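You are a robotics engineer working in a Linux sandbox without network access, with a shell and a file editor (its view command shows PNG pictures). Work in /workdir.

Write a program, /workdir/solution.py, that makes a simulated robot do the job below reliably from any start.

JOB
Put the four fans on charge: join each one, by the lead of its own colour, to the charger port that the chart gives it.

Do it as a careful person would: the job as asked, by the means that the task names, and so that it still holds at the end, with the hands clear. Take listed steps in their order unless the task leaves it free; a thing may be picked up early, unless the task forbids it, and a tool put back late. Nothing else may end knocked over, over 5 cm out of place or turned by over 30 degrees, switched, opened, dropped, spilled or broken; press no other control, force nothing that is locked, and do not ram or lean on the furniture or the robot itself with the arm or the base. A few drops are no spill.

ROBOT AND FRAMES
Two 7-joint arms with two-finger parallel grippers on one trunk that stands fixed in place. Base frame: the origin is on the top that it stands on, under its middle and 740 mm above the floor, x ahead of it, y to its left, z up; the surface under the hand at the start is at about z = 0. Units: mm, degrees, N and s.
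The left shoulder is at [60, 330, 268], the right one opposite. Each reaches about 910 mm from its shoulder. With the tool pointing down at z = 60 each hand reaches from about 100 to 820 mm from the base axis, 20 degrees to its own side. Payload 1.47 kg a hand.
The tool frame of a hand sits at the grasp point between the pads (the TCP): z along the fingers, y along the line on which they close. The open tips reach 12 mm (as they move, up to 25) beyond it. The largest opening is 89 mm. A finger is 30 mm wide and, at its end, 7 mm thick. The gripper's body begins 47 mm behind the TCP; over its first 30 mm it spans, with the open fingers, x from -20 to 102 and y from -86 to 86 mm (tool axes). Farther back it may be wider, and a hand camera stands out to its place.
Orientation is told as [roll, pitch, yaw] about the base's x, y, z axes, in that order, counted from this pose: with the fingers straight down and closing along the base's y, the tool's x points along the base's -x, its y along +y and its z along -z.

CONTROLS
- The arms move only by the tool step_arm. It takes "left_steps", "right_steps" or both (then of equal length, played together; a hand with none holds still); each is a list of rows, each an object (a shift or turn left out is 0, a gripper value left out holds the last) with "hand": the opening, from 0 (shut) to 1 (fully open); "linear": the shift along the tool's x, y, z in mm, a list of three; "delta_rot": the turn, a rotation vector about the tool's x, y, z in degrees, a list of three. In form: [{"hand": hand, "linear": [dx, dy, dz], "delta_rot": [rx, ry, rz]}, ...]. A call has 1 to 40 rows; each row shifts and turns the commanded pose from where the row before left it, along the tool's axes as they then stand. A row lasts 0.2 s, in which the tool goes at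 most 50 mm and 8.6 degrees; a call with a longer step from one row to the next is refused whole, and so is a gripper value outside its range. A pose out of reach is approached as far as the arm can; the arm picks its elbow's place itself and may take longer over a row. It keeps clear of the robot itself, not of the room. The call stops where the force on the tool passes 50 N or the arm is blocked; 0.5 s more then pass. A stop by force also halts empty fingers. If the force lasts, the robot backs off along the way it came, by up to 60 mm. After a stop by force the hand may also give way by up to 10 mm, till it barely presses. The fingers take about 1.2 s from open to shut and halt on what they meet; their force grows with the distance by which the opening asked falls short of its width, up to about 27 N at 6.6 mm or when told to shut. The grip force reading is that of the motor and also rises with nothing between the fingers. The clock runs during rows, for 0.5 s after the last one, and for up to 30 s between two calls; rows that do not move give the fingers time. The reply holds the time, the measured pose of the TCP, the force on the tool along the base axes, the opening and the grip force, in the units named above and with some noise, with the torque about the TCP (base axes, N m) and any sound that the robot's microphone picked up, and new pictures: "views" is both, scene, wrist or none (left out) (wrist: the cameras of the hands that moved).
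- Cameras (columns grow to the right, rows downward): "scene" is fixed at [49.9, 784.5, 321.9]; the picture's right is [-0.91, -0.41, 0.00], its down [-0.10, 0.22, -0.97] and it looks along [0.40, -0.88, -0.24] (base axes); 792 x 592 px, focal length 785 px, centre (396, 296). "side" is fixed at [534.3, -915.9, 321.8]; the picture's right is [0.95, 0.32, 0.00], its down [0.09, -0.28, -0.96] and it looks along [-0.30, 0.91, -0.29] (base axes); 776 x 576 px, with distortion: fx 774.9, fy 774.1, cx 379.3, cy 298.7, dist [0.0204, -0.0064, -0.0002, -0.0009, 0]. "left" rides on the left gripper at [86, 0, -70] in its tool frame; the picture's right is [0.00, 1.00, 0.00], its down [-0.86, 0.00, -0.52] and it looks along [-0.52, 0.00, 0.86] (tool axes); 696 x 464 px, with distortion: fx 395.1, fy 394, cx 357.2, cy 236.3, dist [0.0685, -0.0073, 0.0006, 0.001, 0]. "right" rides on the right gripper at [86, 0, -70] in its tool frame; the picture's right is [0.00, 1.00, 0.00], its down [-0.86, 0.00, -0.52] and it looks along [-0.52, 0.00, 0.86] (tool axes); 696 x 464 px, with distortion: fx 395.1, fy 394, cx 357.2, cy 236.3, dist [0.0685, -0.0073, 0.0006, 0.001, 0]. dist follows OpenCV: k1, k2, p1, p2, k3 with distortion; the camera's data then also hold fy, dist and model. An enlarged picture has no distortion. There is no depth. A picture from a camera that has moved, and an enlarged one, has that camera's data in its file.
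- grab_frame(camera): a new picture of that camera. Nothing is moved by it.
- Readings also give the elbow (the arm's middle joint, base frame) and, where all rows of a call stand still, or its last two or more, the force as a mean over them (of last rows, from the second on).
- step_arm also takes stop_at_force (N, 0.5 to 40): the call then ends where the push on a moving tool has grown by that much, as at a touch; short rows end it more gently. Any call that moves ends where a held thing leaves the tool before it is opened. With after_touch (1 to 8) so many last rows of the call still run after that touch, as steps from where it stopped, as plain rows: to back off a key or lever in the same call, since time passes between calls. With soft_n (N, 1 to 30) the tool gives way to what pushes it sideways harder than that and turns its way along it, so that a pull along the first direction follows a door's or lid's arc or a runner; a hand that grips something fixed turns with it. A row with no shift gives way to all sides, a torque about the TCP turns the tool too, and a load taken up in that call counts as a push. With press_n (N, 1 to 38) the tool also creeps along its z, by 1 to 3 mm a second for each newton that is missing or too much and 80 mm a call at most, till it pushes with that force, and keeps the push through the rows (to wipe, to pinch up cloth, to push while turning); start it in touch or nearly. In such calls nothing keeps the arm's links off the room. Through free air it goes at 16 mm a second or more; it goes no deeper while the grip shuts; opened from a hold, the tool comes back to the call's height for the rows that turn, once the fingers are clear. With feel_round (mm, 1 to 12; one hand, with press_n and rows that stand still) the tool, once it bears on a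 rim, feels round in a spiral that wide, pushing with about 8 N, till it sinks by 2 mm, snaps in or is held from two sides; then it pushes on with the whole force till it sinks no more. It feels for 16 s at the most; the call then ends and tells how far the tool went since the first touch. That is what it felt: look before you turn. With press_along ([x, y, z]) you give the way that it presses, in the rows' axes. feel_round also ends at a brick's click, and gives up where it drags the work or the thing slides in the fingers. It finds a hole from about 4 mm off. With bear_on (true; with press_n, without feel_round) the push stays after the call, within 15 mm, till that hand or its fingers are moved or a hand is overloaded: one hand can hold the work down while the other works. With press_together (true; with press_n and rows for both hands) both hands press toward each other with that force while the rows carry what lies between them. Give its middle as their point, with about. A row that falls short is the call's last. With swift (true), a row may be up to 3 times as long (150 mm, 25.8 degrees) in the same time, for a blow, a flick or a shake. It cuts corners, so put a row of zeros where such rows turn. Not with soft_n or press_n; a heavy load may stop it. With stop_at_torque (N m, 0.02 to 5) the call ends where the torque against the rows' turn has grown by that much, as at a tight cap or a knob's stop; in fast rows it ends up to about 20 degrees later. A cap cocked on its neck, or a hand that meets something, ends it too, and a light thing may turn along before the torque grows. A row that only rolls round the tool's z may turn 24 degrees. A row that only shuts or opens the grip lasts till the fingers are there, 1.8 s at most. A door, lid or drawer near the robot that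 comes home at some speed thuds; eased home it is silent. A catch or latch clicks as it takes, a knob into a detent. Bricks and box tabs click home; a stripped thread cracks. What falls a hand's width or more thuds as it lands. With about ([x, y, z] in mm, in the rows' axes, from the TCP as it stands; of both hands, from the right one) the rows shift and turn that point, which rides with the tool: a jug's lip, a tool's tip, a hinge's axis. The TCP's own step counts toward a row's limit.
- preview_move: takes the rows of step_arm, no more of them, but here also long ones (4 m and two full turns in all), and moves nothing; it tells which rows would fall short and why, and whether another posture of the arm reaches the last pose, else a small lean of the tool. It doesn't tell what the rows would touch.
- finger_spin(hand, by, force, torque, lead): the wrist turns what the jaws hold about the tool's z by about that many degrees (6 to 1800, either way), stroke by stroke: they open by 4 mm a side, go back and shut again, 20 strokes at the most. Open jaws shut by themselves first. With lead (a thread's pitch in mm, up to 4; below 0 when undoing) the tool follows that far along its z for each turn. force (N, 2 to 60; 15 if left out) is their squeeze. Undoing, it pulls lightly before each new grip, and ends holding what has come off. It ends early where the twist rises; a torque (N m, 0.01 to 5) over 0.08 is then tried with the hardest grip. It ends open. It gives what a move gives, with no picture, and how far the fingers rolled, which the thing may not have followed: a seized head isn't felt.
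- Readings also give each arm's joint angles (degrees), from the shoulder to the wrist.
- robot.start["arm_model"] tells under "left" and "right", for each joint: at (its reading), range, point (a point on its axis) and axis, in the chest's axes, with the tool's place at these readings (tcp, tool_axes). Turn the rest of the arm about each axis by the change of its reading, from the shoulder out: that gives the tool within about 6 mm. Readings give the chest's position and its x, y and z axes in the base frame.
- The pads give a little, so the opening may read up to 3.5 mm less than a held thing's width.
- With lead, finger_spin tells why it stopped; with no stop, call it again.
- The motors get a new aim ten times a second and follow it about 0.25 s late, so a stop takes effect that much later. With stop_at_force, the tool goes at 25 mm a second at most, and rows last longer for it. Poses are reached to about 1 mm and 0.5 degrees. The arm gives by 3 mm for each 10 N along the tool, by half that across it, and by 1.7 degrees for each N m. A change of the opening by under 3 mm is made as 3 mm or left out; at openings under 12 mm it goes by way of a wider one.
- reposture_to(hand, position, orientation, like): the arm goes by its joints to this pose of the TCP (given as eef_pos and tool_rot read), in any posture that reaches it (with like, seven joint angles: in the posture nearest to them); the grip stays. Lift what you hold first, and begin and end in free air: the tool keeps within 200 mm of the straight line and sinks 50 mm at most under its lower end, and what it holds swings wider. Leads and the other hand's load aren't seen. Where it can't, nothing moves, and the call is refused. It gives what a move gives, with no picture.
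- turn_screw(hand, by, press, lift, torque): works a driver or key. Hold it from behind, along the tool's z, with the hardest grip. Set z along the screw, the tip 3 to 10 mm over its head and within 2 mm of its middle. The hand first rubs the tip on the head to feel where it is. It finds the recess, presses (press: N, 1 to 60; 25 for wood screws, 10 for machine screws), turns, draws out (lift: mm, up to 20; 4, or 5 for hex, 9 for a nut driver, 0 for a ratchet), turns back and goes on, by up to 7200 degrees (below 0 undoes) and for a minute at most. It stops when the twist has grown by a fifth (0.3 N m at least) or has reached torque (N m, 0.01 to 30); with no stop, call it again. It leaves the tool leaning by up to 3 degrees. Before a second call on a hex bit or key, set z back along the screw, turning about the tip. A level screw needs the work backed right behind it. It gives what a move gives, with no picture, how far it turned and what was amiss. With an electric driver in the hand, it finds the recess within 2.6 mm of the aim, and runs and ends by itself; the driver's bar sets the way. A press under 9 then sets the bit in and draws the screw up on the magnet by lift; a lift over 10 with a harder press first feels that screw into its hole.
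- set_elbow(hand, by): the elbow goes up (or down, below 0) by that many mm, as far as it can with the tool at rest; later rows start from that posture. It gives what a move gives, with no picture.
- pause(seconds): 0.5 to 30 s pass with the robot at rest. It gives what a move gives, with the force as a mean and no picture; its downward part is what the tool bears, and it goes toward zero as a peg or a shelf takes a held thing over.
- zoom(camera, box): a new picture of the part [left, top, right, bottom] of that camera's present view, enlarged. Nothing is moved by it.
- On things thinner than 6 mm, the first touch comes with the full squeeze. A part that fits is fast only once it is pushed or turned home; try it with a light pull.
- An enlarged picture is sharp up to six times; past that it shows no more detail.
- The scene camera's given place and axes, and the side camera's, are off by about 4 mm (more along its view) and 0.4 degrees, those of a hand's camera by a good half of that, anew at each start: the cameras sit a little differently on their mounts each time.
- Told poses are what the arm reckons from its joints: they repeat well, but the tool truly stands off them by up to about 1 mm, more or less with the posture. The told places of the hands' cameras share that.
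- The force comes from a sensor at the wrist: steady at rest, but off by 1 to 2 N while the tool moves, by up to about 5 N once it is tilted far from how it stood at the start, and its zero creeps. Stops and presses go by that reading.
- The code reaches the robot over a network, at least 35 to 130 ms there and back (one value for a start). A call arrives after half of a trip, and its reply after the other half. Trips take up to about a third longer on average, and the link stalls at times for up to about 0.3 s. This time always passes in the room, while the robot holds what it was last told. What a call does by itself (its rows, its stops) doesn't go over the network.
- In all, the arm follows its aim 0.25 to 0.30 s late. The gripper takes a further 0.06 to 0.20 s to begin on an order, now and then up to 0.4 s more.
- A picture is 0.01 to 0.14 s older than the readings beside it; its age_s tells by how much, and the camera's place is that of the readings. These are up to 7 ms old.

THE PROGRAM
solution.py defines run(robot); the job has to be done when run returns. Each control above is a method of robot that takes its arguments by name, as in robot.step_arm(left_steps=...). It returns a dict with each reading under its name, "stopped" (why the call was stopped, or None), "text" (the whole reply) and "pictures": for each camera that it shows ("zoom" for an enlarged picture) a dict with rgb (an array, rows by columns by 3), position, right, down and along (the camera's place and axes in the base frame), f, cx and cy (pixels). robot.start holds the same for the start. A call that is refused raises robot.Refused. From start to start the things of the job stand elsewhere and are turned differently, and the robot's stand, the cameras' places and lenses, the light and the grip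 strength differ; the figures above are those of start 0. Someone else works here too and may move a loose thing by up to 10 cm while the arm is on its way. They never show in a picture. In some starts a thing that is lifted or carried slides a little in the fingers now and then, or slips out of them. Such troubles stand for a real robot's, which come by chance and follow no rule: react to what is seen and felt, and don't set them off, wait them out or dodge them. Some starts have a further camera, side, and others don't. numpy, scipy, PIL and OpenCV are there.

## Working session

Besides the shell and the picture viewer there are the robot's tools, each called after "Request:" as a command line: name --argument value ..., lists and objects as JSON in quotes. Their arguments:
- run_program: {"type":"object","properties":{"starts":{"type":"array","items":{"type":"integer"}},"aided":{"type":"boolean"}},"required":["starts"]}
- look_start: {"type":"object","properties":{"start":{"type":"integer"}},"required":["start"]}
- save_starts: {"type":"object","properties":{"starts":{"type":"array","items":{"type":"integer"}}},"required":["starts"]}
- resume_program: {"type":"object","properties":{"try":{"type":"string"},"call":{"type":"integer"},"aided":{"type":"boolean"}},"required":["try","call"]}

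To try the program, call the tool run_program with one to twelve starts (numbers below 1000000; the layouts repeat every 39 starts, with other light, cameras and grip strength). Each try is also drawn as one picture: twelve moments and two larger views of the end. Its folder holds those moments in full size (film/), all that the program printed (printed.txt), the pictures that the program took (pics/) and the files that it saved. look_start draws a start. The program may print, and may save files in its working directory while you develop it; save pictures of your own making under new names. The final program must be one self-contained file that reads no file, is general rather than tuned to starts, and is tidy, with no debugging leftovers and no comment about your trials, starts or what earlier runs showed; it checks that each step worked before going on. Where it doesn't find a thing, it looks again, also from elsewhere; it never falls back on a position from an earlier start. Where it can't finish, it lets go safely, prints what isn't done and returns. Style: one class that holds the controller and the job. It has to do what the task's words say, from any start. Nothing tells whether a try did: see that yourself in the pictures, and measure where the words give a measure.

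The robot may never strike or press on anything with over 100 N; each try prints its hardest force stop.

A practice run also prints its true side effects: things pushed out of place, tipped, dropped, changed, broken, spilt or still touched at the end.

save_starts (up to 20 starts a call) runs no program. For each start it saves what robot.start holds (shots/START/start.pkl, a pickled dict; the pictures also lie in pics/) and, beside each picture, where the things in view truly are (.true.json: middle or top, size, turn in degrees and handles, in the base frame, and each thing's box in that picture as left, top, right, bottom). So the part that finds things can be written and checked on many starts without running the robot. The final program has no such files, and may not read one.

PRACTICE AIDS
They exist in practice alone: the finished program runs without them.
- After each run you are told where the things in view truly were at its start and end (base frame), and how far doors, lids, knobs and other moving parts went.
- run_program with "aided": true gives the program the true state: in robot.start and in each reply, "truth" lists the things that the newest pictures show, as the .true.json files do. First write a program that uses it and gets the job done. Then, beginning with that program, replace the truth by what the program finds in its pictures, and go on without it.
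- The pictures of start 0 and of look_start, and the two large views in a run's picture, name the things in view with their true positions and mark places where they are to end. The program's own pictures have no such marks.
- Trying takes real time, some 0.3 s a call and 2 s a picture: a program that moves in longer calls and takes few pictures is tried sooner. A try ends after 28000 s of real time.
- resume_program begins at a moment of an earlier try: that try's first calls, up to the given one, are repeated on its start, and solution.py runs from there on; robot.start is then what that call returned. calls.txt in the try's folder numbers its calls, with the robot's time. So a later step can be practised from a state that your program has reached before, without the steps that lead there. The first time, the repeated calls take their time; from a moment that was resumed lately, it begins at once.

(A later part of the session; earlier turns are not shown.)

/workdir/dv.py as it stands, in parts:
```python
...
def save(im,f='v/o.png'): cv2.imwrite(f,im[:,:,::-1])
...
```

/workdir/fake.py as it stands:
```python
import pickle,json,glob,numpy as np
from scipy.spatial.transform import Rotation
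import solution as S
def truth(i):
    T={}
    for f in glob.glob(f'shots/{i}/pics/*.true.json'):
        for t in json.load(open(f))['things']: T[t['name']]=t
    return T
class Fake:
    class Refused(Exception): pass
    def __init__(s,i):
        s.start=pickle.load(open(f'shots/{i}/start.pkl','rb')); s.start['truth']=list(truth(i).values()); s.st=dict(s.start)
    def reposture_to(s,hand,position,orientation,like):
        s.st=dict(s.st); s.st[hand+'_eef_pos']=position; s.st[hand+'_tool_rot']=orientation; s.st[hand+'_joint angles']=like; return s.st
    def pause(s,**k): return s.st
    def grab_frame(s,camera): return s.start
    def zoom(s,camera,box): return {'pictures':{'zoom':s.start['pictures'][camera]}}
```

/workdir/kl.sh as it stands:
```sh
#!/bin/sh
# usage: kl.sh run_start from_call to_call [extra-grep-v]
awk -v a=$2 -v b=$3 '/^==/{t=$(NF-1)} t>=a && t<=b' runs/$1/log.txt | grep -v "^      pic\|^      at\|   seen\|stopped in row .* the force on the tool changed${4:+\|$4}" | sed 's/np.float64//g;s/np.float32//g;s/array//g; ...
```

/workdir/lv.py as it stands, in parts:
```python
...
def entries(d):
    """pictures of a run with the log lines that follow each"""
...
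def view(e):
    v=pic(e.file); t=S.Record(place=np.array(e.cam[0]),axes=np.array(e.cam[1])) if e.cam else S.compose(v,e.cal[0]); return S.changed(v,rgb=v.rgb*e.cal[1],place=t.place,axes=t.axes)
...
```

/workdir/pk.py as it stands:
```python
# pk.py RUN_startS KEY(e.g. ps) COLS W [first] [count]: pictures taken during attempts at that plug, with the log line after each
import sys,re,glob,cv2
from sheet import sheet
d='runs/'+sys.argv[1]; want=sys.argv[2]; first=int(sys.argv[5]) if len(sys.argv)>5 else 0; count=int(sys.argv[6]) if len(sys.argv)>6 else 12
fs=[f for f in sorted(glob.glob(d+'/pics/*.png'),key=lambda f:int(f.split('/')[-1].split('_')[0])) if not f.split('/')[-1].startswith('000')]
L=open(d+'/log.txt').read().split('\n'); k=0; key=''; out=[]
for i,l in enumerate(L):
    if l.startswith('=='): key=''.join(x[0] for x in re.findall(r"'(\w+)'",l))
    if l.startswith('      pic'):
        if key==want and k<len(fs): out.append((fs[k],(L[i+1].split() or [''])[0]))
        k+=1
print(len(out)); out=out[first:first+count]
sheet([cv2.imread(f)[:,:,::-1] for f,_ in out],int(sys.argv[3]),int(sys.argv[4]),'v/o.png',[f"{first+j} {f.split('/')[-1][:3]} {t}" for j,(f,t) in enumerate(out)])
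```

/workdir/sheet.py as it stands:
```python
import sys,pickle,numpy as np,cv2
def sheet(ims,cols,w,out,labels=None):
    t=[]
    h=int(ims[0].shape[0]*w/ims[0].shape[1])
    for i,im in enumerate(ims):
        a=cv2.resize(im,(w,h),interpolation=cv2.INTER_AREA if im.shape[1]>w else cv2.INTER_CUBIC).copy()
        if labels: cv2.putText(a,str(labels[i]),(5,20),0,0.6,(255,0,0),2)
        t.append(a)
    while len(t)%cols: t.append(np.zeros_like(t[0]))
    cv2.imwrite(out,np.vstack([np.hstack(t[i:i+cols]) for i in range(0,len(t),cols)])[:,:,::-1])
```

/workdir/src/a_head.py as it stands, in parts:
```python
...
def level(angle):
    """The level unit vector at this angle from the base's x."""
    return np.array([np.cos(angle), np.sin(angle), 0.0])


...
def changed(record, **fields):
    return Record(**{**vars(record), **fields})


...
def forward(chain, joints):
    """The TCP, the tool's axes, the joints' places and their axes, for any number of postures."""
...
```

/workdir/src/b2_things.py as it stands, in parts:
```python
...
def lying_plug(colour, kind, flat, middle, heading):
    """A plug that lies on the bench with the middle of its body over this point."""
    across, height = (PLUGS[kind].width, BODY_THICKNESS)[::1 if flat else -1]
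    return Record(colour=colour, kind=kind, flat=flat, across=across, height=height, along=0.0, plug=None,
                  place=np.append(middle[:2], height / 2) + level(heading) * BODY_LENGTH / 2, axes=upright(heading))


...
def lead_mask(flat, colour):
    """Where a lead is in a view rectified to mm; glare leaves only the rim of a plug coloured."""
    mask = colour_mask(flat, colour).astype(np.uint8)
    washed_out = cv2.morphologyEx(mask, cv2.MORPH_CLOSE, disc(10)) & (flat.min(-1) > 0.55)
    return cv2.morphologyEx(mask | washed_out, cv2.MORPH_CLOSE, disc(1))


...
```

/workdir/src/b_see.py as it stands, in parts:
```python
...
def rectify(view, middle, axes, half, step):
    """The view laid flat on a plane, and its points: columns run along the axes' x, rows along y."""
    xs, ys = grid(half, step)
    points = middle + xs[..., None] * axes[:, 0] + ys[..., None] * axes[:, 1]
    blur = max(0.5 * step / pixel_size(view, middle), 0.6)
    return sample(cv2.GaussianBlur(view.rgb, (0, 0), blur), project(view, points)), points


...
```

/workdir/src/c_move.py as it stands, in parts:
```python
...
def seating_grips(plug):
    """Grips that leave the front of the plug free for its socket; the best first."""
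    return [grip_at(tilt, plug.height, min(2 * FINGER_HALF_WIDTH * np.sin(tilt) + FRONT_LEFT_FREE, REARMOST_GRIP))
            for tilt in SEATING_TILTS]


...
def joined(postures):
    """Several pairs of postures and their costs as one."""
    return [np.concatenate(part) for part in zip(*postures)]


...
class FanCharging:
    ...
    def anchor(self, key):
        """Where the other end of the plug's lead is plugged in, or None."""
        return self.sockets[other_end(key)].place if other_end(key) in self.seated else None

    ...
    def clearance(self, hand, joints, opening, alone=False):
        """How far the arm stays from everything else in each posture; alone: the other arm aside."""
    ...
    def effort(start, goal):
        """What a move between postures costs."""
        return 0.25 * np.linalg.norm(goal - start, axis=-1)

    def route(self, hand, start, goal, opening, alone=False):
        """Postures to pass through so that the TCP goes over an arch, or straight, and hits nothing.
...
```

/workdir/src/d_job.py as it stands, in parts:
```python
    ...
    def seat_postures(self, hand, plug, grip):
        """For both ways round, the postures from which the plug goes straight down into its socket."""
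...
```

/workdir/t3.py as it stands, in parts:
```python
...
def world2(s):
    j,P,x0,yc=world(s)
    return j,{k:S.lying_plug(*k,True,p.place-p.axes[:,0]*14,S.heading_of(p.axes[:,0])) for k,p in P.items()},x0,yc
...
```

View /workdir/v/o.png

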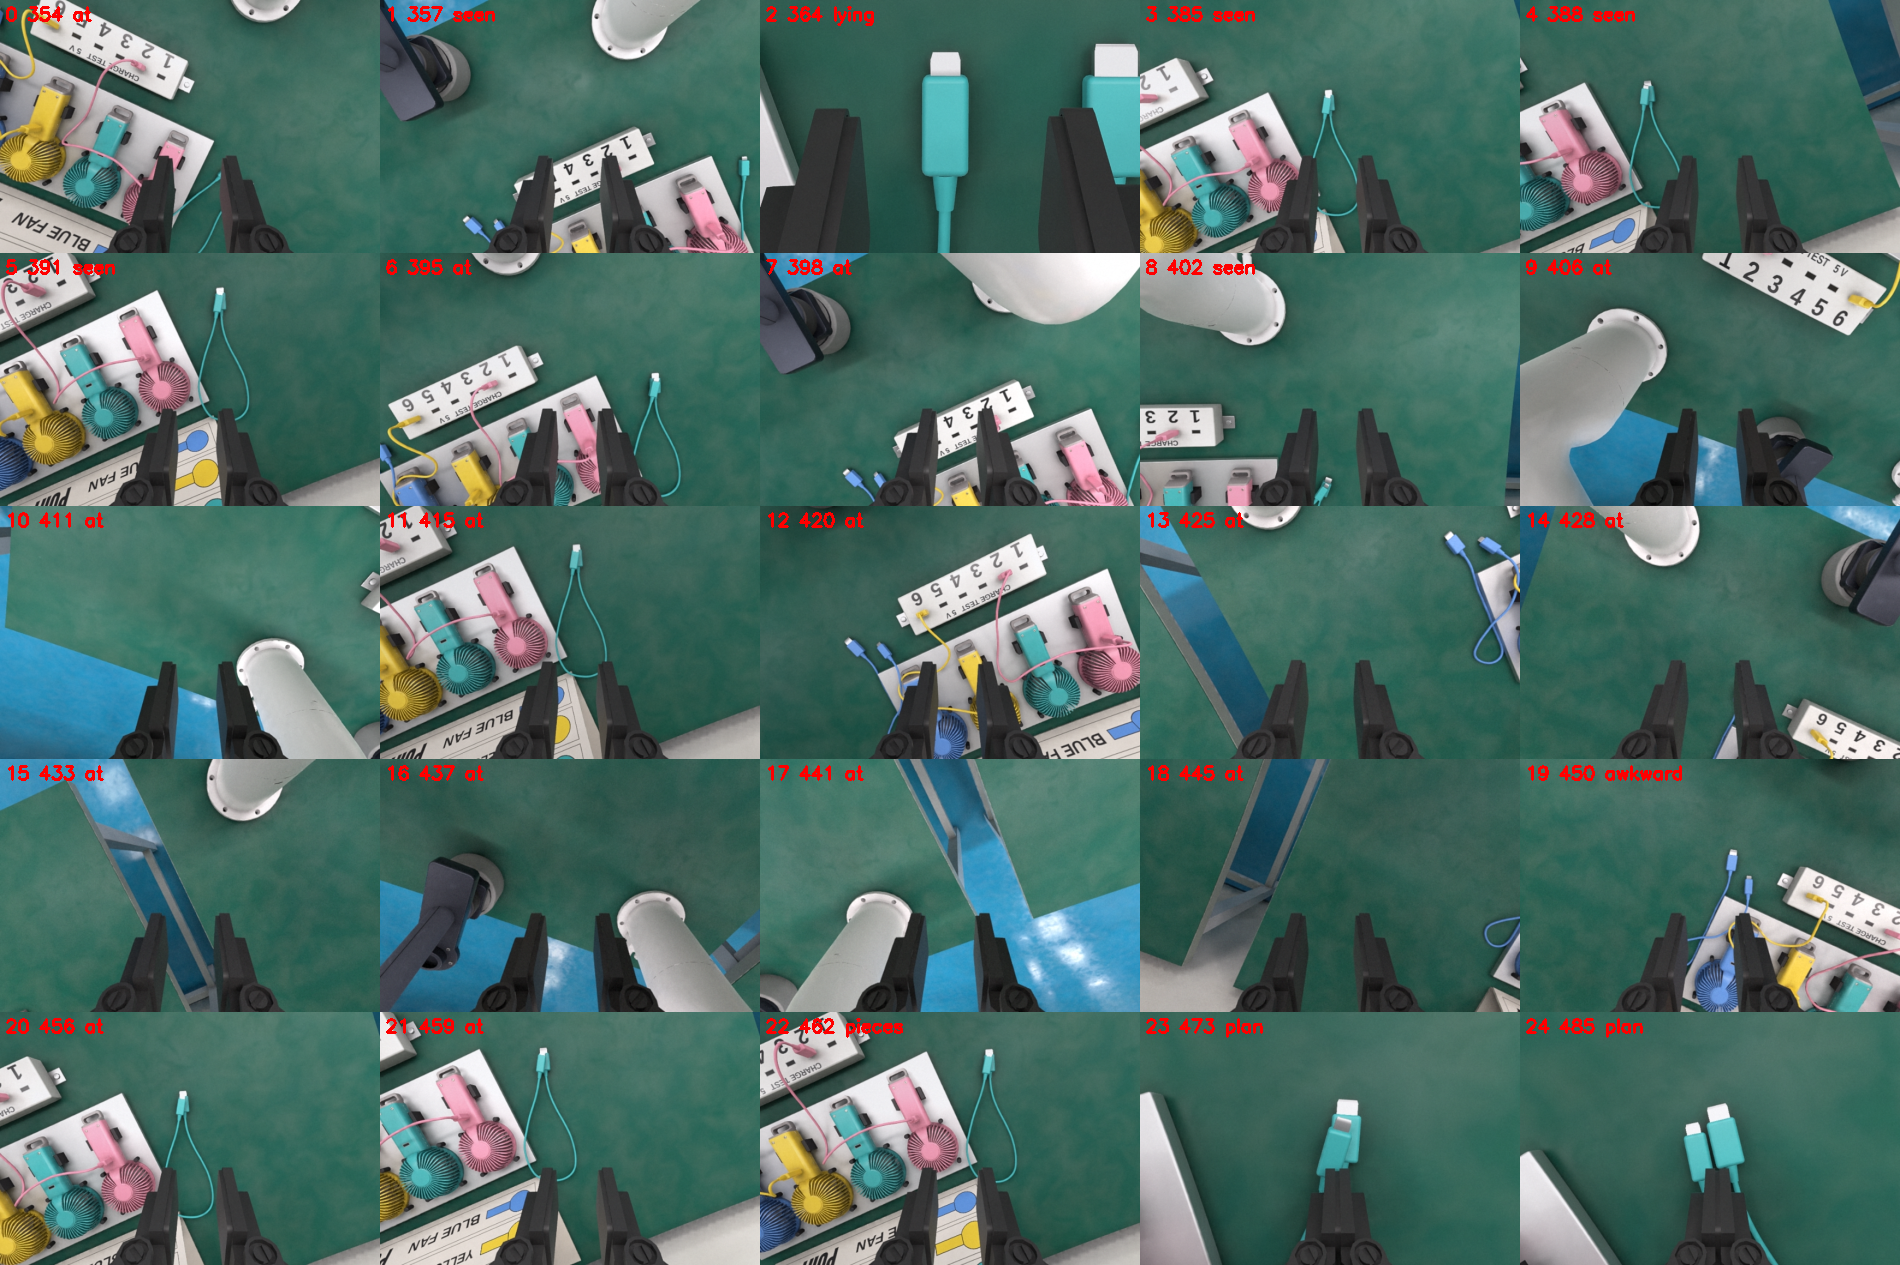

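```bash
cd /workdir; cat /tmp/m25a.txt; ./kl.sh 017_start18 840 1010 "feed\|   push \|slot" | cut -c1-130; ./kl.sh 017_start24 1000 1600 "feed\|   push \|slot\|lying\|laid" | cut -c1-130
```

```text
5 382 -100 3s ps:l32/1.4 pl:l27/0.9 ts:l27/1.4 tl:l27/1.4 ys:r32/1.3 yl:r27/1.1 bs:r32/1.2 bl:r27/0.9
10 382 -100 3s ps:l27/1.4 pl:l27/1.1 ts:l38/2.0 tl:l27/1.1 ys:r32/1.3 yl:r32/1.3 bs:r32/1.2 bl:r27/0.9
== ('pink', 'small') 562 845.9 61.58
 plan left 32.0 3.19 [ 73. -14. -51. 164. -60. 80. 162.] [ 43. 20. -34. 102. 14. 94. 3.]
 lying True 0.8
 close small True [283.36 452.81 4.51] 91.72 -0.04 0.8
 touch [ 0.76 -0.09 3.99] [-0.4 -0.2 1.9]
 awkward something lay in the fingers' way
 plan left 60.0 0.42 [ 3. -22. -50. 156. 8. 58. -134.] False
 lying True 0.79
 close small False [281.98 448.98 6.5 ] 91.27 0.0 0.95
 plan left 60.0 0.41 [ 9. -24. -55. 156. 4. 58. -131.] False
 lying True 0.77
 close small False [281.86 449. 6.5 ] 91.3 0.0 0.96
 touch [0.91 0.45 7.95] [-0.2 0.5 1. ]
 plan left 60.0 0.6 [ 35. -85. -82. 156. -51. 82. -79.] False
 lying True 0.77
 close small False [282.05 449.44 6.5 ] 91.2 0.0 0.95
 plan left 60.0 0.59 [ 35. -82. -81. 156. -49. 80. -81.] False
 lying True 0.77
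 close small False [282.32 449.56 6.5 ] 91.19 0.0 0.94
 touch [ 0.43 -0.02 -0.85] [-0.4 0.3 0.4]
 shut [ 0.23 -0.12 0.15] [-0.3 0.5 0.1] 5.9
 pieces 2845 [282.32 449.56 6.5 ] [(([279., 420., 4.]), 31, 101), (([284., 414., 18.]), 38, 86), (([282., 405., 6.]), 46, 109), ((
 plan left 60.0 0.45 [ 30. -53. -73. 155. -26. 67. -104.] False
 touch [ 0.22 -0.25 -11.31] [-0.3 0.2 0.1]
 shut [ 0.02 -0.05 -9.91] [-0.3 -0.1 1.1] 9.2
 plan left 60.0 0.43 [ 106. 44. -105. 151. 22. 69. 120.] False
 touch [ 0.72 -0.08 -10.55] [-0.8 -0.1 1.7]
 shut [ 0.02 0.02 -9.95] [-0.3 0. 0.2] 2.0
 spots [1.31]
 lay [299.28 429. 4.5 ] 140.0 [343.33 392.03 53.8 ]
 laid [ 0.67 -0.03 0.2 ] [-0.1 0.3 0.2]
SETBACK ('pink', 'small') something lay in the fingers' way
== ('pink', 'small') 657 1004.1 93.19
 plan left 32.0 2.67 [ 91. -20. -70. 162. -71. 84. 161.] [ 43. 20. -34. 102. 14. 94. 3.]
 lying True 0.86
 close small True [322.97 451.11 4.47] 84.72 0.07 0.86
 touch [ 0.35 -0.16 -0.6 ] [-0.3 0. 1. ]
 shut [-0.05 -0.16 0.4 ] [-0.1 0.5 0.2] 9.2
 awkward the fingers did not close on it
 plan left 60.0 0.35 [ 32. -22. -72. 149. 3. 58. -131.] False
 lying True 0.52
 close small False [322.97 448.38 6.5 ] 82.31 0.0 1.0
 plan left 60.0 0.34 [ 31. -18. -69. 148. 6. 59. -136.] False
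 lying False 0.54
 close small False [322.72 448.22 6.5 ] 82.27 0.0 1.0
 touch [ 0.19 -0.22 -0.65] [-0.6 0.3 0.5]
 shut [-0.31 0.38 0.75] [-0.4 0.2 0. ] 9.2
 spots [0.87]
 lay [303. 432.12 6.5 ] 120.0 [305.84 427.21 52.9 ]
 laid [ 0.76 -0.41 0.5 ] [-0.7 0.5 -0.4]
SETBACK ('pink', 'small') the fingers did not close on it
== ('blue', 'small') 696 1009.4 73.01
 plan right 32.0 1.35 [ 58. 22. -69. 145. -27. 68. 144.] [ 45. 20. -42. 104. 13. 94. -3.]
 close small True [ 239.9 -545.27 -3.24] -143.74 6.69 1.0
 awkward no hand can take it where it lies
 plan right 60.0 0.31 [ 28. -23. -54. 154. -49. 68. 150.] False
 close small True [ 242.01 -543.82 8.74] -143.09 -5.36 1.0
 plan right 60.0 0.34 [ 24. -29. -54. 155. -49. 68. 149.] False
 close small True [ 241.84 -543.75 8.75] -143.11 -5.41 1.0
 touch [ 0.13 0.19 -4.56] [-0.3 0.5 -0.1]
 shut [ 0.43 0.09 -2.86] [-0.3 0.6 -0.1] 12.9
 spots [1.55]
 lay [ 239.28 -549. 4.5 ] -140.0 [ 256.05 -534.92 55.7 ]
SETBACK ('blue', 'small') no hand can take it where it lies
== ('blue', 'small') 732 1071.1 93.4
 plan right 32.0 1.39 [ 78. 49. -82. 151. -0. 56. 118.] [ 46. 20. -43. 104. 13. 94. -4.]
 close small True [ 238.92 -549.93 -2.5 ] -136.92 10.5 1.0
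 awkward no hand can take it where it lies
 plan right 60.0 0.31 [ 22. -19. -43. 155. -46. 64. 146.] False
 close small True [ 240.88 -548.58 4.55] -136.79 -0.11 0.92
 touch [ 0.69 0.25 -1. ] [-0.2 0.5 0.3]
 shut [0.39 0.35 0. ] [-0.3 0.3 -0.5] 6.5
 pieces 1904 [ 240.88 -548.58 4.55] [(([ 262., -530., 25.]), 35, -134), (([ 272., -520., 29.]), 48, -139), (([ 283., -512., 29.]),
 plan right 60.0 0.29 [ 28. -24. -48. 151. -45. 73. 149.] False
 touch [ 0.12 -0.21 -11.93] [-0.1 0.6 0. ]
 shut [ -0.28 -0.31 -10.03] [-0.2 0.5 -0.1] 1.9
 spots [1.43]
 lay [ 296. -540. 4.5] 180.0 [ 343.63 -540. 70.2 ]
SETBACK ('blue', 'small') no hand can take it where it lies
== ('blue', 'large') 791 1164.2 113.04
 plan right 27.0 0.86 [ 58. 15. -52. 147. -30. 77. 155.] [ 67. -9. -34. 135. 10. 76. 30.]
 close large True [ 243.15 -477.61 4.53] -132.66 -0.1 1.0
 touch [ 0.12 0.05 -1. ] [0. 0.8 0.3]
 shut [-0.08 -0.15 0.6 ] [-0.2 0.3 0.2] 16.7
 tight [ 0.14 0.36 -0.01] 0.59 (([-14.63, -0.41, 0.43]), 90)
 socket [ 272.67 -117.34 29.93] False
 tight [ 1.32 0.02 -0. ] 0.56 (([-15.18, -0.17, 0. ]), 1)
 # 835 step_arm ['heard: snap'] None
 pushed [ 0. -1.4] True -1.96 1.56 12.1 -9.14 [-1.25 0.02 0.06] -0.5
 depth -1.25 {'left': (-0.4998103973462861), 'right': (-1.3105419369283613)}
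== ('pink', 'small') 840 1230.8 119.31
 awkward it was not found
 pieces 246 [318.3 430.67 3.5 ] []
SETBACK ('pink', 'small') it was not found
== ('pink', 'small') 909 1333.9 139.59
 plan left 27.0 1.22 [ 74. -42. -98. 154. -8. 79. -136.] [117. -34. -66. 141. -68. 57. -87.]
 close small True [172.56 253.26 4.59] -141.03 -0.05 0.9
 touch [-0.23 0.2 -0.93] [ 0.8 0.3 -1.1]
 shut [-0.23 0.2 0.37] [ 0.5 0.1 -1.3] 12.9
 tight [ 0.18 -0.07 0.02] 0.62 (([-16.01, 0.63, -0.14]), 90)
 socket [431.36 58.92 43.04] False
 tight [-0.97 0.66 0.01] 0.54 (([-15.7 , -1.32, -0.32]), 1)
 # 957 step_arm ['heard: snap'] None
 pushed [ 0. -0.5] True -0.08 1.37 13.4 -7.03 [ 0.09 -0.09 -0.13] 0.5
 depth -0.09 {'left': (-0.2549074199879033), 'right': (-1.3105419369283613)}
== ('pink', 'large') 962 1412.1 148.46
 plan left 27.0 1.6 [ 131. -57. -102. 136. -30. 106. -138.] [ 70. -9. 3. 141. -36. 47. -82.]
 close large True [176.32 277.02 4.59] 149.87 -0.16 1.0
 touch [ 0.58 -0.35 -0.8 ] [ 0.3 -0.1 -0.4]
 shut [ 0.48 -0.35 0.1 ] [ 0.3 -0.1 -0.8] 17.1
 tight [-0.05 -0.06 0. ] 0.59 (([-14.75, 0.3 , -0.13]), 90)
SETBACK ('pink', 'large') its socket could not be reached
 spots [1.76]
 lay [179.28 249. 4.5 ] 140.0 [204.79 227.87 95.5 ]
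== ('pink', 'large') 991 1468.3 164.4
 plan left 27.0 1.58 [ -29. 36. 66. 134. -19. 98. -155.] [ 41. -11. 32. 141. -29. 44. -87.]
 close large True [179.43 248.16 4.59] 142.08 -0.21 1.0
 touch [-0.23 0.15 -1.03] [ 0.2 -0.2 -0.7]
 shut [-0.33 0.05 -0.13] [ 0.6 -0.3 -1.3] 17.1
 tight [-0.33 -0.33 -0.01] 0.72 (([-14.59, -0.36, 0.17]), 90)
SETBACK ('pink', 'large') its socket could not be reached
 spots [1.59]
 lay [179.28 249. 4.5 ] 140.0 [203.8 228.52 95.5 ]
== ('pink', 'large') 1041 1556.6 189.69
 plan left 27.0 1.66 [ 143. -50. -106. 134. -26. 103. -144.] [ 70. -9. 3. 141. -36. 47. -82.]
```

```bash
cd /workdir; python pk.py 017_start24 ps 6 316 0 24; cp v/o.png v/o1.png; python pk.py 017_start18 ps 6 316 26 18; python - <<'E'
import cv2,numpy as np
a,b=cv2.imread('/workdir/v/o1.png'),cv2.imread('/workdir/v/o.png'); cv2.imwrite('/workdir/v/o.png',np.vstack([a,b]))
E
```

```text
25
50
```

View /workdir/v/o.png

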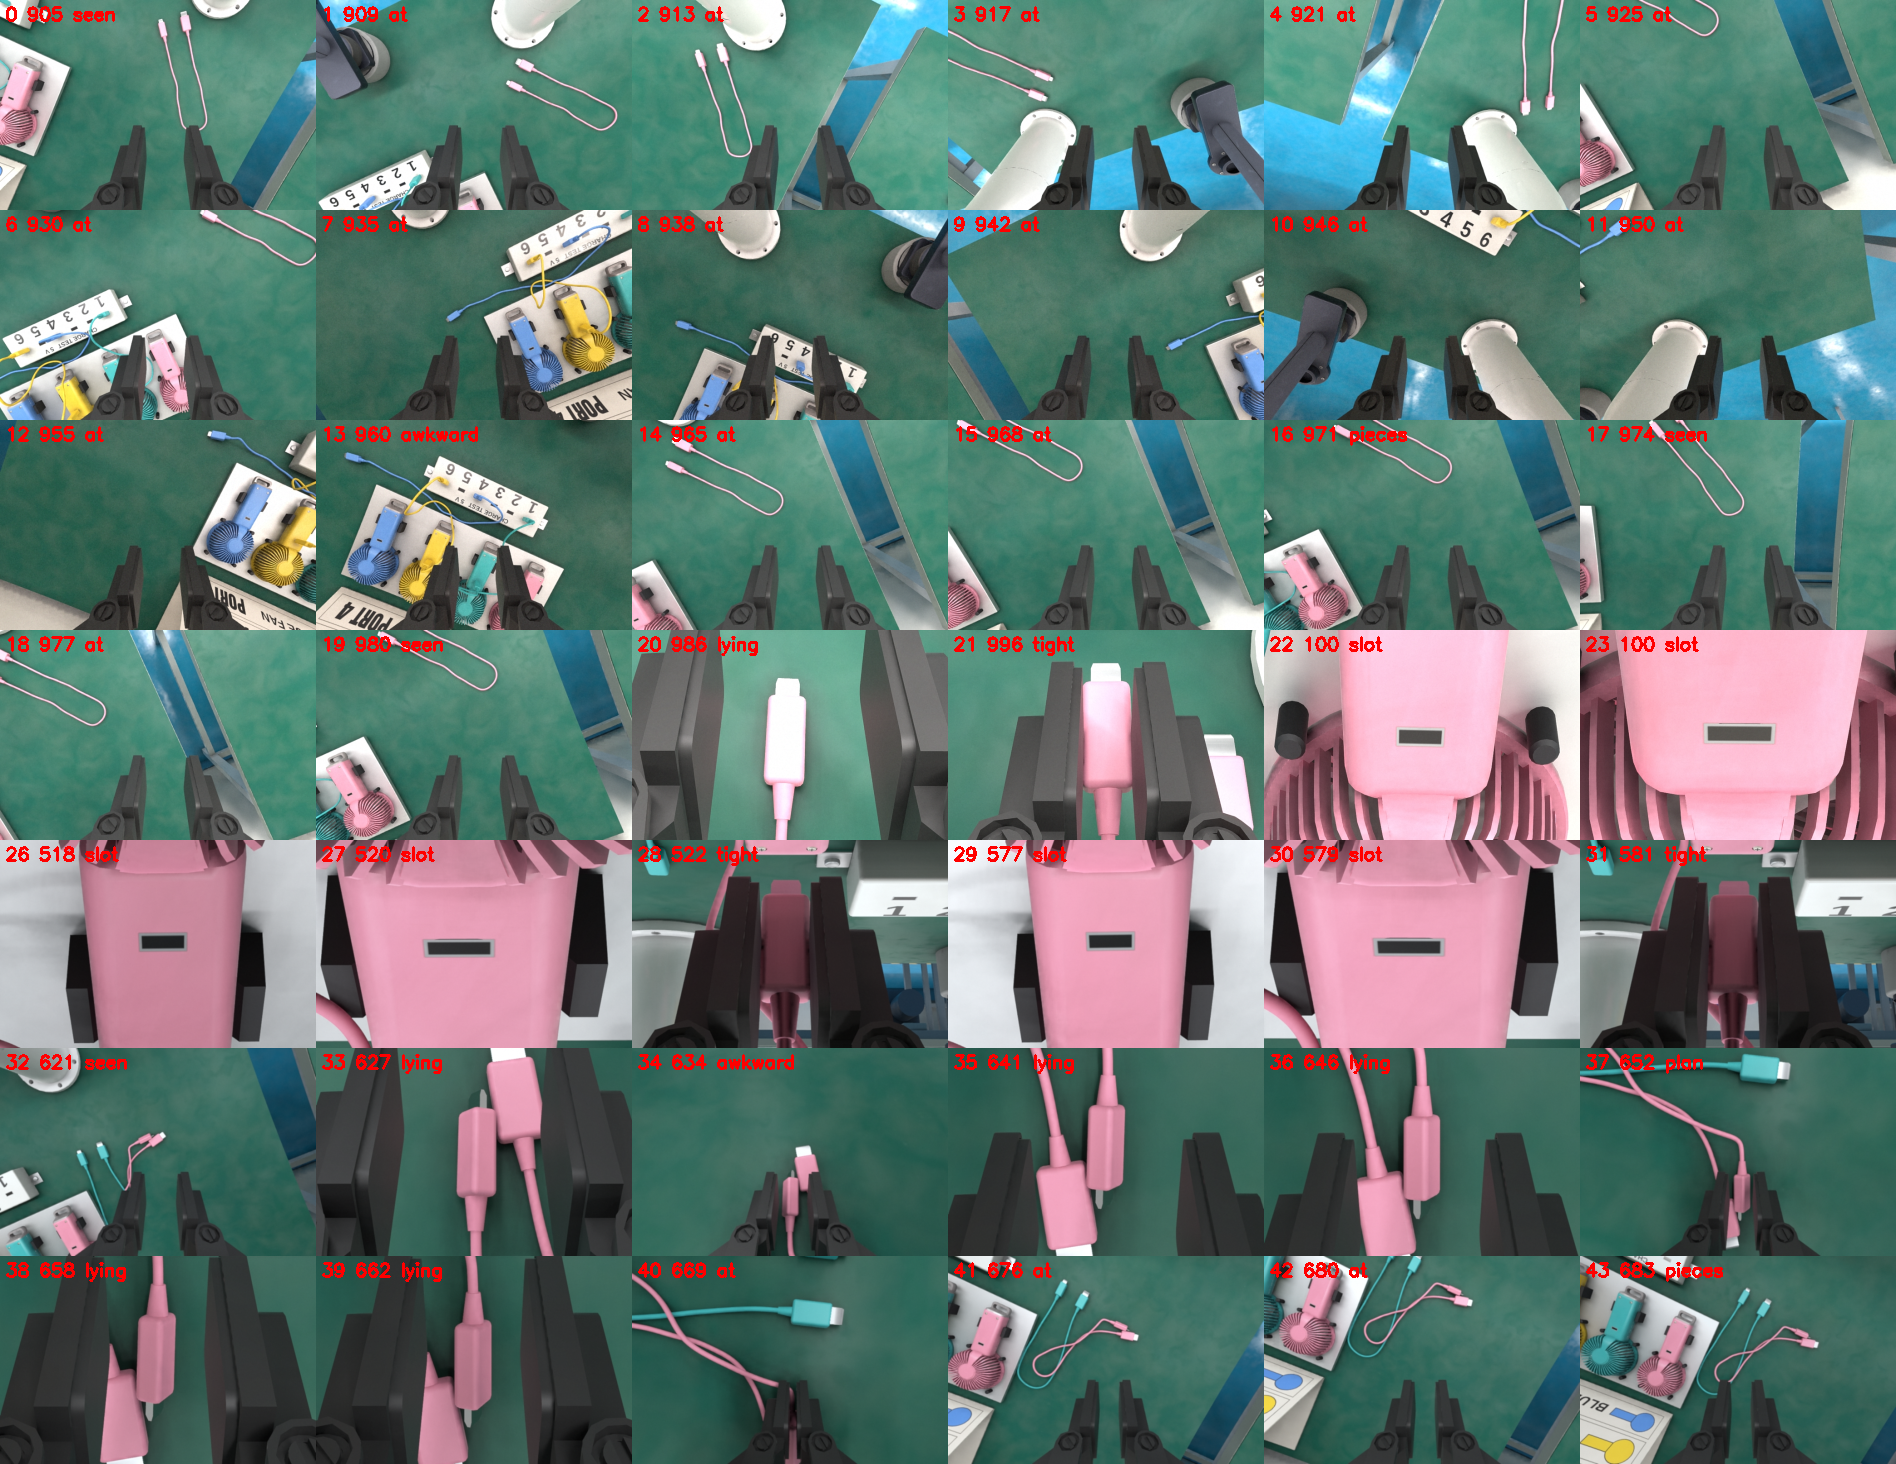

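```bash
cd /workdir; cat /tmp/m25a.txt; cat > a_.py <<'E'
import lv
from dv import *
E=[e for e in lv.entries('runs/017_start24') if e.key==('pink','small')]
ims=[]
for e in [E[i] for i in (0,1,2,3,4,14)]:
    v=lv.view(e); flat,P=S.rectify(v,np.array([200,285,6.]),np.eye(3),(70,60),1.0)
    hsv=cv2.cvtColor(flat,cv2.COLOR_RGB2HSV); m=S.lead_mask(flat,'pink')
    print(e.cal[1], flat[np.unravel_index(cv2.blur(flat.min(-1),(7,7)).argmax(),m.shape)])
    up=lambda a:cv2.resize(a,None,fx=2.2,fy=2.2,interpolation=cv2.INTER_NEAREST)
    inh=(hsv[...,0]-300)%360<70
    ims.append(np.vstack([up((flat.clip(0,1)*255).astype(np.uint8)),up(np.dstack([m*255]*3).astype(np.uint8)),up(np.dstack([inh*(hsv[...,1]>0.04)*255,inh*(hsv[...,1]>0.08)*255,inh*(hsv[...,1]>0.12)*255]).astype(np.uint8))]))
save(np.hstack(ims))
E
python a_.py
```

```text
5 382 -100 3s ps:l32/1.4 pl:l27/0.9 ts:l27/1.4 tl:l27/1.4 ys:r32/1.3 yl:r27/1.1 bs:r32/1.2 bl:r27/0.9
10 382 -100 3s ps:l27/1.4 pl:l27/1.1 ts:l38/2.0 tl:l27/1.1 ys:r32/1.3 yl:r32/1.3 bs:r32/1.2 bl:r27/0.9
13 382 0 3s ts:l27/1.5 tl:l32/1.3 ys:r27/1.4 yl:r27/1.2 ps:l32/1.2 pl:l27/2.1 bs:r32/1.3 bl:r27/1.1
16 282 -50 3s ps:l32/1.2 pl:l27/0.9 ts:l38/1.8 tl:l27/1.0 ys:r38/2.7 yl:r38/2.6 bs:r32/1.2 bl:r27/1.1
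[0.99 1.   1.04] [0.99 0.98 1.04]
[0.99 1.   1.04] [0.98 0.99 1.03]
[0.99 1.   1.04] [0.99 1.   1.04]
[0.99 1.   1.04] [0.99 1.   1.04]
[0.99 1.   1.04] [0.99 0.99 1.04]
[0.99 1.   1.04] [0.99 1.   1.04]
```

View /workdir/v/o.png

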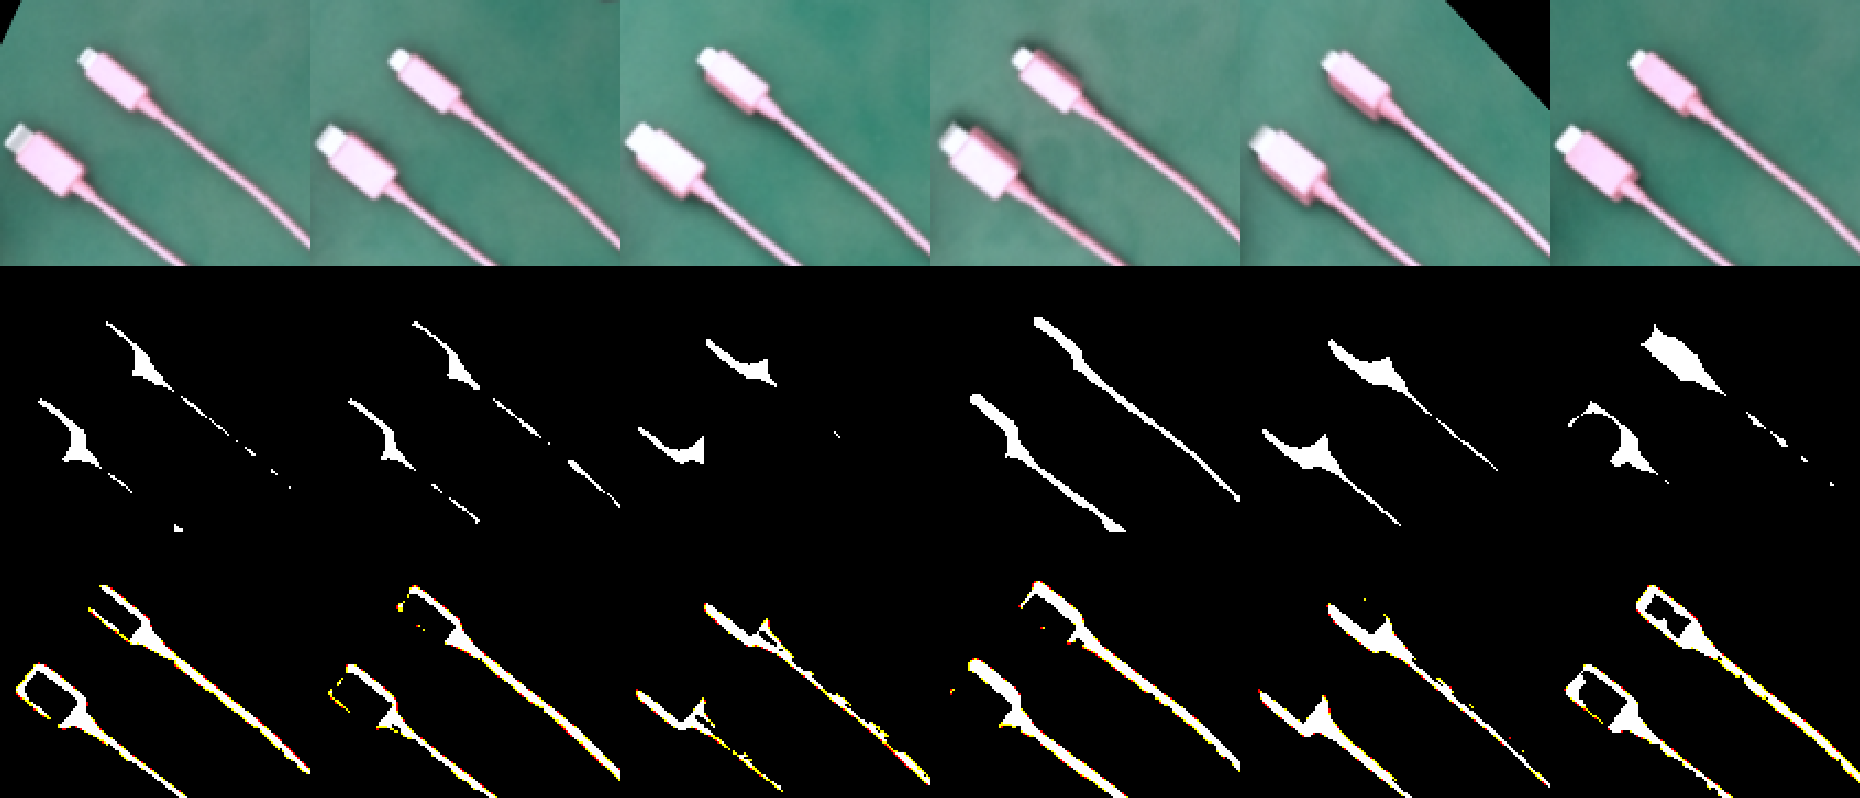

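```bash
cd /workdir; cat t3.py | head -30; grep -A12 "== ('pink', 'large') 962" runs/017_start24/log.txt | cut -c1-200; cat > a_.py <<'E'
from t3 import *
j,P,x0,yc=world2(24); j.fans={c:j.sockets[c,'small'] for c in S.COLOURS}
key=('pink','large'); j.seated=set(j.sockets)-{key,('blue','small')}
plug=S.lying_plug(*key,True,np.array([176.3,277,0])-S.level(np.radians(149.9))*14,np.radians(149.9)); grip=S.seating_grips(plug)[0]
q=np.radians([131,-57,-102,136,-30,106,-138.])
goals,costs=S.joined(j.seat_postures('left',plug,grip)); print(len(goals),np.sort(costs)[:20])
print('clear',j.clearance('left',q,18,True),j.clearance('left',q,18,False))
ranked=goals[np.argsort(costs+j.effort(q,goals))]
print([bool(j.route('left',q,g,18,True)) for g in ranked])
j.held=S.changed(plug,key=key,hand='left')
print([bool(j.route('left',q,g,18,True)) for g in ranked])
print(S.forward(j.chain['left'],q)[0], np.linalg.norm(S.forward(j.chain['left'],q)[0]-j.anchor(key)))
E
python a_.py
```

```text
from m14 import *
S.log=lambda *a:None
def world2(s):
    j,P,x0,yc=world(s)
    return j,{k:S.lying_plug(*k,True,p.place-p.axes[:,0]*14,S.heading_of(p.axes[:,0])) for k,p in P.items()},x0,yc
if __name__=='__main__':
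  for s in (0,2,21):
    j,P,x0,yc=world2(s); j.other_leads=np.array([[400.,0,0]])
    for key in [('teal','large'),('yellow','large'),('pink','large'),('blue','large'),('pink','small'),('blue','small'),('teal','small'),('yellow','small')]:
        if key in P:
            t=time.time(); pl=next(j.pick_plans(P[key],j.sockets[key]),None); o=f'{s} {key} {P[key].place[:2].round()} {pl and (pl[0],round(np.degrees(pl[1].tilt)))} {time.time()-t:.1f}'
            if not pl:
                t=time.time(); pl=next(j.pick_plans(P[key],None),None); o+=f' carry {pl and (pl[0],round(np.degrees(pl[1].tilt)))} {time.time()-t:.1f}'
                if pl:
                    j.held=S.changed(P[key],key=key,hand=pl[0],**vars(S.inverted(pl[1]))); j.state=dict(j.state); j.state[pl[0]+'_eef_pos']=list(P[key].place+[0,0,80])
                    for sp in S.islice(j.free_spots(),4): o+=f'\n      {sp.place.round()} {np.degrees(S.heading_of(sp.axes[:,0])):.0f} {any(j.pick_plans(sp,j.sockets[key]))} {time.time()-t:.1f}'
                    j.held=None
            print(o,flush=True)
        j.seated.add(key)
== ('pink', 'large') 962 1412.1 148.46
      at 963 left 1414.6 [359. 177. 297.] [  87.  -44.  -39.  133.  -35.   85. -107.] 2.0 [-0.6 -0.4 -0.9]
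      at 964 left 1415.8 [333. 291. 320.] [  66.  -44.  -44.  125.  -16.   99. -127.] 1.0 [-0.2 -0.4 -1.2]
      at 965 left 1416.8 [325. 330. 302.] [  59.  -41.  -48.  126.  -12.  101. -133.] 1.0 [-0.2 -0.2 -1.2]
      pic 967 left
   seen pink large True [175.29 276.58   4.52] 149.45 [0.96 0.53]
   plan left 27.0 1.6 [ 131.  -57. -102.  136.  -30.  106. -138.] [ 70.  -9.   3. 141. -36.  47. -82.]
      at 969 left 1423.7 [274. 300. 276.] [  85.  -48.  -64.  126.  -13.  113. -136.] 1.0 [ 0.5 -0.3 -1. ]
      at 970 left 1425.2 [224. 272. 170.] [ 117.  -52.  -89.  134.  -22.  113. -138.] 0.0 [ 0.5 -0.3 -1.3]
      at 971 left 1426.7 [203. 260.  96.] [ 131.  -57. -102.  136.  -30.  106. -138.] 0.0 [ 0.3 -0.4 -1. ]
      pic 973 left
   lying True 1.0
   close large True [176.32 277.02   4.59] 149.87 -0.16 1.0
32 [0.37 0.37 0.37 0.38 0.38 0.41 0.43 0.43 0.45 0.48 0.48 0.48 0.5  0.62 0.64 0.65 0.66 0.95 0.95 0.96]
clear 50.83454594656848 50.83454594656848
[True, True, True, True, True, True, True, True, True, True, True, True, True, True, True, True, True, True, True, True, True, True, False, True, True, True, True, True, True, True, True, True]
[True, True, True, True, True, True, True, True, True, True, True, True, True, True, True, True, True, True, True, True, True, True, False, True, True, True, True, True, True, True, True, True]
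[206.45 257.55  97.28] 305.4982384717678
```

```bash
cd /workdir; grep -A32 "== ('pink', 'large') 962" runs/017_start24/log.txt | tail -20| cut -c1-200;  grep "      at.*right" runs/017_start24/log.txt | tail -3; awk '$2>1425 && $2<1470' runs/017_start24/calls.txt | tr '\n' ';'
```

```text
      # 979 step_arm [] stopped in row 9 (left hand): the force on the tool changed by as much as was asked; the commanded pose now lies on the row's line, as far along as th
   touch [ 0.58 -0.35 -0.8 ] [ 0.3 -0.1 -0.4]
   shut [ 0.48 -0.35  0.1 ] [ 0.3 -0.1 -0.8] 17.1
      pic 983 left
   tight [-0.05 -0.06  0.  ] 0.59 (array([-14.75,   0.3 ,  -0.13]), 90)
SETBACK ('pink', 'large') its socket could not be reached
      at 985 left 1445.4 [204. 259.  96.] [ 131.  -57. -102.  136.  -30.  106. -138.] 1.0 [ 0.1 -0.4 -1.4]
   spots [1.76]
   lay [179.28 249.     4.5 ] 140.0 [204.79 227.87  95.5 ]
   laid [ 1.11 -0.27  0.  ] [ 0.6 -0.4 -1.5]
      # 987 step_arm [] stopped in row 25 (left hand): the force on the tool changed by as much as was asked; the commanded pose now lies on the row's line, as far along as t
== ('pink', 'large') 991 1468.3 164.4
      at 992 left 1470.2 [221. 240. 259.] [ 114.  -59.  -65.  130.  -18.  119. -138.] 1.0 [ 0.1 -0.5 -1.3]
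      at 993 left 1471.5 [236. 253. 302.] [  91.  -57.  -42.  133.  -19.  113. -139.] 1.0 [-0.2 -0.4 -1.5]
      pic 995 left
      at 996 left 1474.7 [294. 341. 302.] [  71.  -52.  -49.  127.  -23.  111. -142.] 1.0 [ 0.2 -0.1 -1.5]
      pic 998 left
      at 999 left 1478.7 [294. 161. 302.] [  71.  -26.  -36.  124.   -0.   96. -140.] 1.0 [ 0.1 -0.2 -1.4]
      pic 1001 left
      at 1002 left 1482.1 [325. 330. 302.] [  48.  -34.  -42.  126.   -8.   99. -140.] 1.0 [ 0.1  0.  -1.5]
      at 896 right 1318.8 [327. -92. 298.] [ 116.   52. -110.  105.   38.  117.  153.] 1.0 [-0.3  0.2 -0.7]
      at 899 right 1323.2 [ 309. -357.  332.] [  96.   53. -135.  123.   26.  114.  126.] 3.0 [-0.3  0.2 -0.5]
      at 900 right 1324.5 [ 300. -500.  350.] [  82.   51. -143.  126.   28.   97.  111.] 1.0 [-0.4 -0.1 -0.7]
970 1425.2 s reposture_to;971 1426.7 s reposture_to;972 1427.8 s pause;973 1427.9 s zoom;974 1429.0 s step_arm;975 1432.1 s step_arm;976 1433.4 s step_arm;977 1434.6 s step_arm;978 1436.0 s step_arm;979 1438.4 s step_arm;980 1439.2 s step_arm;981 1440.5 s step_arm;982 1441.9 s step_arm;983 1442.0 s zoom;984 1444.3 s step_arm;985 1445.4 s reposture_to;986 1458.6 s step_arm;987 1464.2 s step_arm;988 1465.0 s step_arm;989 1466.3 s step_arm;990 1467.1 s step_arm;991 1468.3 s step_arm;
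```

```bash
cd /workdir; cat /tmp/m25a.txt | tail -1; ls runs/017_start16/film; cat runs/017_start16/printed.txt | cut -c1-600; ./kl.sh 017_start16 210 300 "slot" | cut -c1-130 | tail -32;  ./kl.sh 017_start21 810 900 "slot" | cut -c1-130 | tail -24
```

```text
21 332 50 3s ps:NONE pl:NONE ts:l38/1.9 tl:NONE ys:r27/1.7 yl:r27/1.5 bs:r32/1.5 bl:r27/1.5
00_0s.png
01_37s.png
02_102s.png
03_143s.png
04_199s.png
05_314s.png
06_435s.png
07_696s.png
08_816s.png
09_957s.png
10_1178s.png
11_1366s.png
All four fans are on charge.
[('yl', ['no hand can take it where it lies', 'its socket could not be reached', 'the fingers did not close on it']), ('ys', ['its socket could not be reached', 'it was not found'])]
 feed -2.49 [ 0.5 -0.93 5.39] [ 1.2 -0.7 3.5] 
 feed -2.0 [ 0.4 -0.73 6.29] [0.2 0.1 0.1] 
 feed -2.0 [ 0.4 -0.83 8.39] [ 0.1 0. -0.2] 
 feed -2.0 [ 0.4 -0.83 10.39] [-0.1 -0.1 -0.1] 
 pushed [ 0. -0.67] False 1.91 3.06 8.3 -1.21 [ 0.4 -0.83 10.39] -0.1
 sweep -135.1 8.0 30.0 False 1.0 [-21.3 -21.43 1.79] [ 0.5 -0.2 -0.2]
 sweep 134.9 8.0 30.0 True 0.19 [-20.8 20.47 0.59] [ 0.5 -0.4 -0.3]
 socket [281.96 3.1 41.69] False
 tight [-0.25 0.13 0.03] 0.74 (([-16.85, 0.26, 0.07]), 2)
 push [ 0. -0.67] [-0.82 -0.09 12.28]
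 feed 2.0 [-0.52 -0.19 11.08] [ 0.3 0.2 -0.1] 
 feed 2.0 [-0.12 -0.39 8.98] [-0.2 0.2 0.2] 
 feed 1.0 [-0.32 -0.39 7.98] [0.3 0.3 0. ] 
 feed 1.0 [-0.22 -0.29 6.98] [-0.1 0.1 0.3] 
 feed 1.0 [-0.42 -0.29 6.18] [-0.2 -0.1 1.8] 
 feed 1.0 [-0.22 -0.39 5.68] [-0.5 0.4 3.1] 
 feed 1.0 [-0.32 -0.49 4.88] [-0.8 0.7 4.8] 
 feed 1.0 [-0.32 -0.59 4.68] [-0.8 1.1 6.2] 
 feed 1.0 [-0.32 -0.39 4.48] [-0.1 -0.7 7.3] 
 feed 2.0 [-0.12 -0.29 3.78] [-0.4 1.6 9.7] 
 feed 2.0 [-0.02 0.01 2.78] [-0.9 0.8 13.2] 
 feed 2.0 [ 0.28 -0.19 1.68] [-1.2 2.7 16. ] 
 feed 2.0 [ 0.38 -0.29 0.38] [-0.2 0.7 15.8] 
 # 226 step_arm ['heard: snap'] None
 feed 2.0 [ 1.78 -0.29 -0.22] [ 0.7 0.6 18.4] SNAP
 feed -4.0 [ 1.38 -0.19 0.08] [ 2.3 -1.9 8.9] 
 feed -2.67 [ 1.28 -0.09 0.18] [ 2. -2.4 4.2] 
 feed -1.26 [ 1.28 -0.29 0.78] [ 2.7 -1.2 2.5] 
 feed -1.0 [ 1.28 -0.19 1.78] [ 2.7 -0.9 2.1] 
 feed -1.0 [ 1.18 -0.09 1.98] [ 2.5 -1.1 0.7] 
 pushed [ 0. -0.67] True -0.4 1.57 18.4 -6.72 [ 1.18 -0.09 1.98] 0.7
 depth 1.18 {'left': (0.44158084797346253), 'right': 0.0}
 sweep 134.24 22.0 30.0 True 0.37 [-20.8 21.65 0.97] [0.3 0.3 0. ]
 socket [ 331.1 -109.91 42.3 ] False
 tight [-0.18 -0.94 -0.01] 0.66 (([-16.3 , 1.64, -0.52]), 4)
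 push [ 0. -0.01] [-0.73 -0.62 12.42]
 feed 2.0 [-0.63 -0.82 10.22] [-0.3 0.1 0. ] 
 feed 2.0 [-0.63 -0.42 8.02] [-0.3 0. 0. ] 
 feed 1.0 [-0.13 -0.32 7.52] [0.4 0.2 1. ] 
 feed 1.0 [-0.03 -0.32 7.02] [-0.2 -0.2 2. ] 
 feed 1.0 [-0.13 -0.42 5.92] [-0.9 -0.3 3.8] 
 feed 1.0 [-0.23 -0.32 5.62] [ 0.2 -0.8 4.8] 
 feed 1.0 [-0.13 -0.22 5.42] [-1. -0.9 5.8] 
 feed 1.0 [ 0.07 -0.32 5.22] [0. 0.1 7.4] 
 feed 2.0 [ 0.07 -0.02 4.12] [-0.8 -0.3 10. ] 
 feed 2.0 [ 0.27 -0.42 3.32] [-1.5 -0.9 14. ] 
 feed 2.0 [ 0.27 -0.42 1.62] [-1.7 -1.2 14.8] 
 feed 2.0 [ 0.27 -0.62 1.42] [-1.2 -1.8 17.9] 
 # 584 step_arm ['heard: snap'] None
 feed 2.0 [ 0.77 -0.62 0.22] [-1.5 -1.7 20.5] SNAP
 feed -4.0 [ 0.47 -0.72 0.62] [ 0.6 -0.5 10.5] 
 feed -3.15 [ 0.37 -1.02 0.92] [1.9 0.5 4.7] 
 feed -1.41 [ 0.27 -1.12 1.02] [2.8 1.1 1.7] 
 feed -1.0 [ 0.27 -1.12 1.42] [2.1 1.5 0.1] 
 pushed [ 0. -0.01] True 0.52 1.75 20.5 -6.28 [ 0.27 -1.12 1.42] 0.1
 depth 0.28 {'left': (-0.8031867221646066), 'right': (0.16243687254284986)}
```

```bash
cd /workdir; python - <<'E'
import cv2,numpy as np
ims=[]
for s in (16,21):
    f=cv2.imread(f'runs/017_start{s}/film.png'); ims.append(f[600:])
    import glob; g=sorted(glob.glob(f'runs/017_start{s}/film/*'))[-1]; a=cv2.imread(g); print(a.shape)
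    h,w=a.shape[:2]; ims[-1]=cv2.resize(a[h//5:h*4//5,w//6:w*5//6],None,fx=1.8,fy=1.8,interpolation=cv2.INTER_CUBIC)
cv2.imwrite('v/o.png',np.hstack(ims))
E
```

```text
(400, 640, 3)
(400, 640, 3)
```

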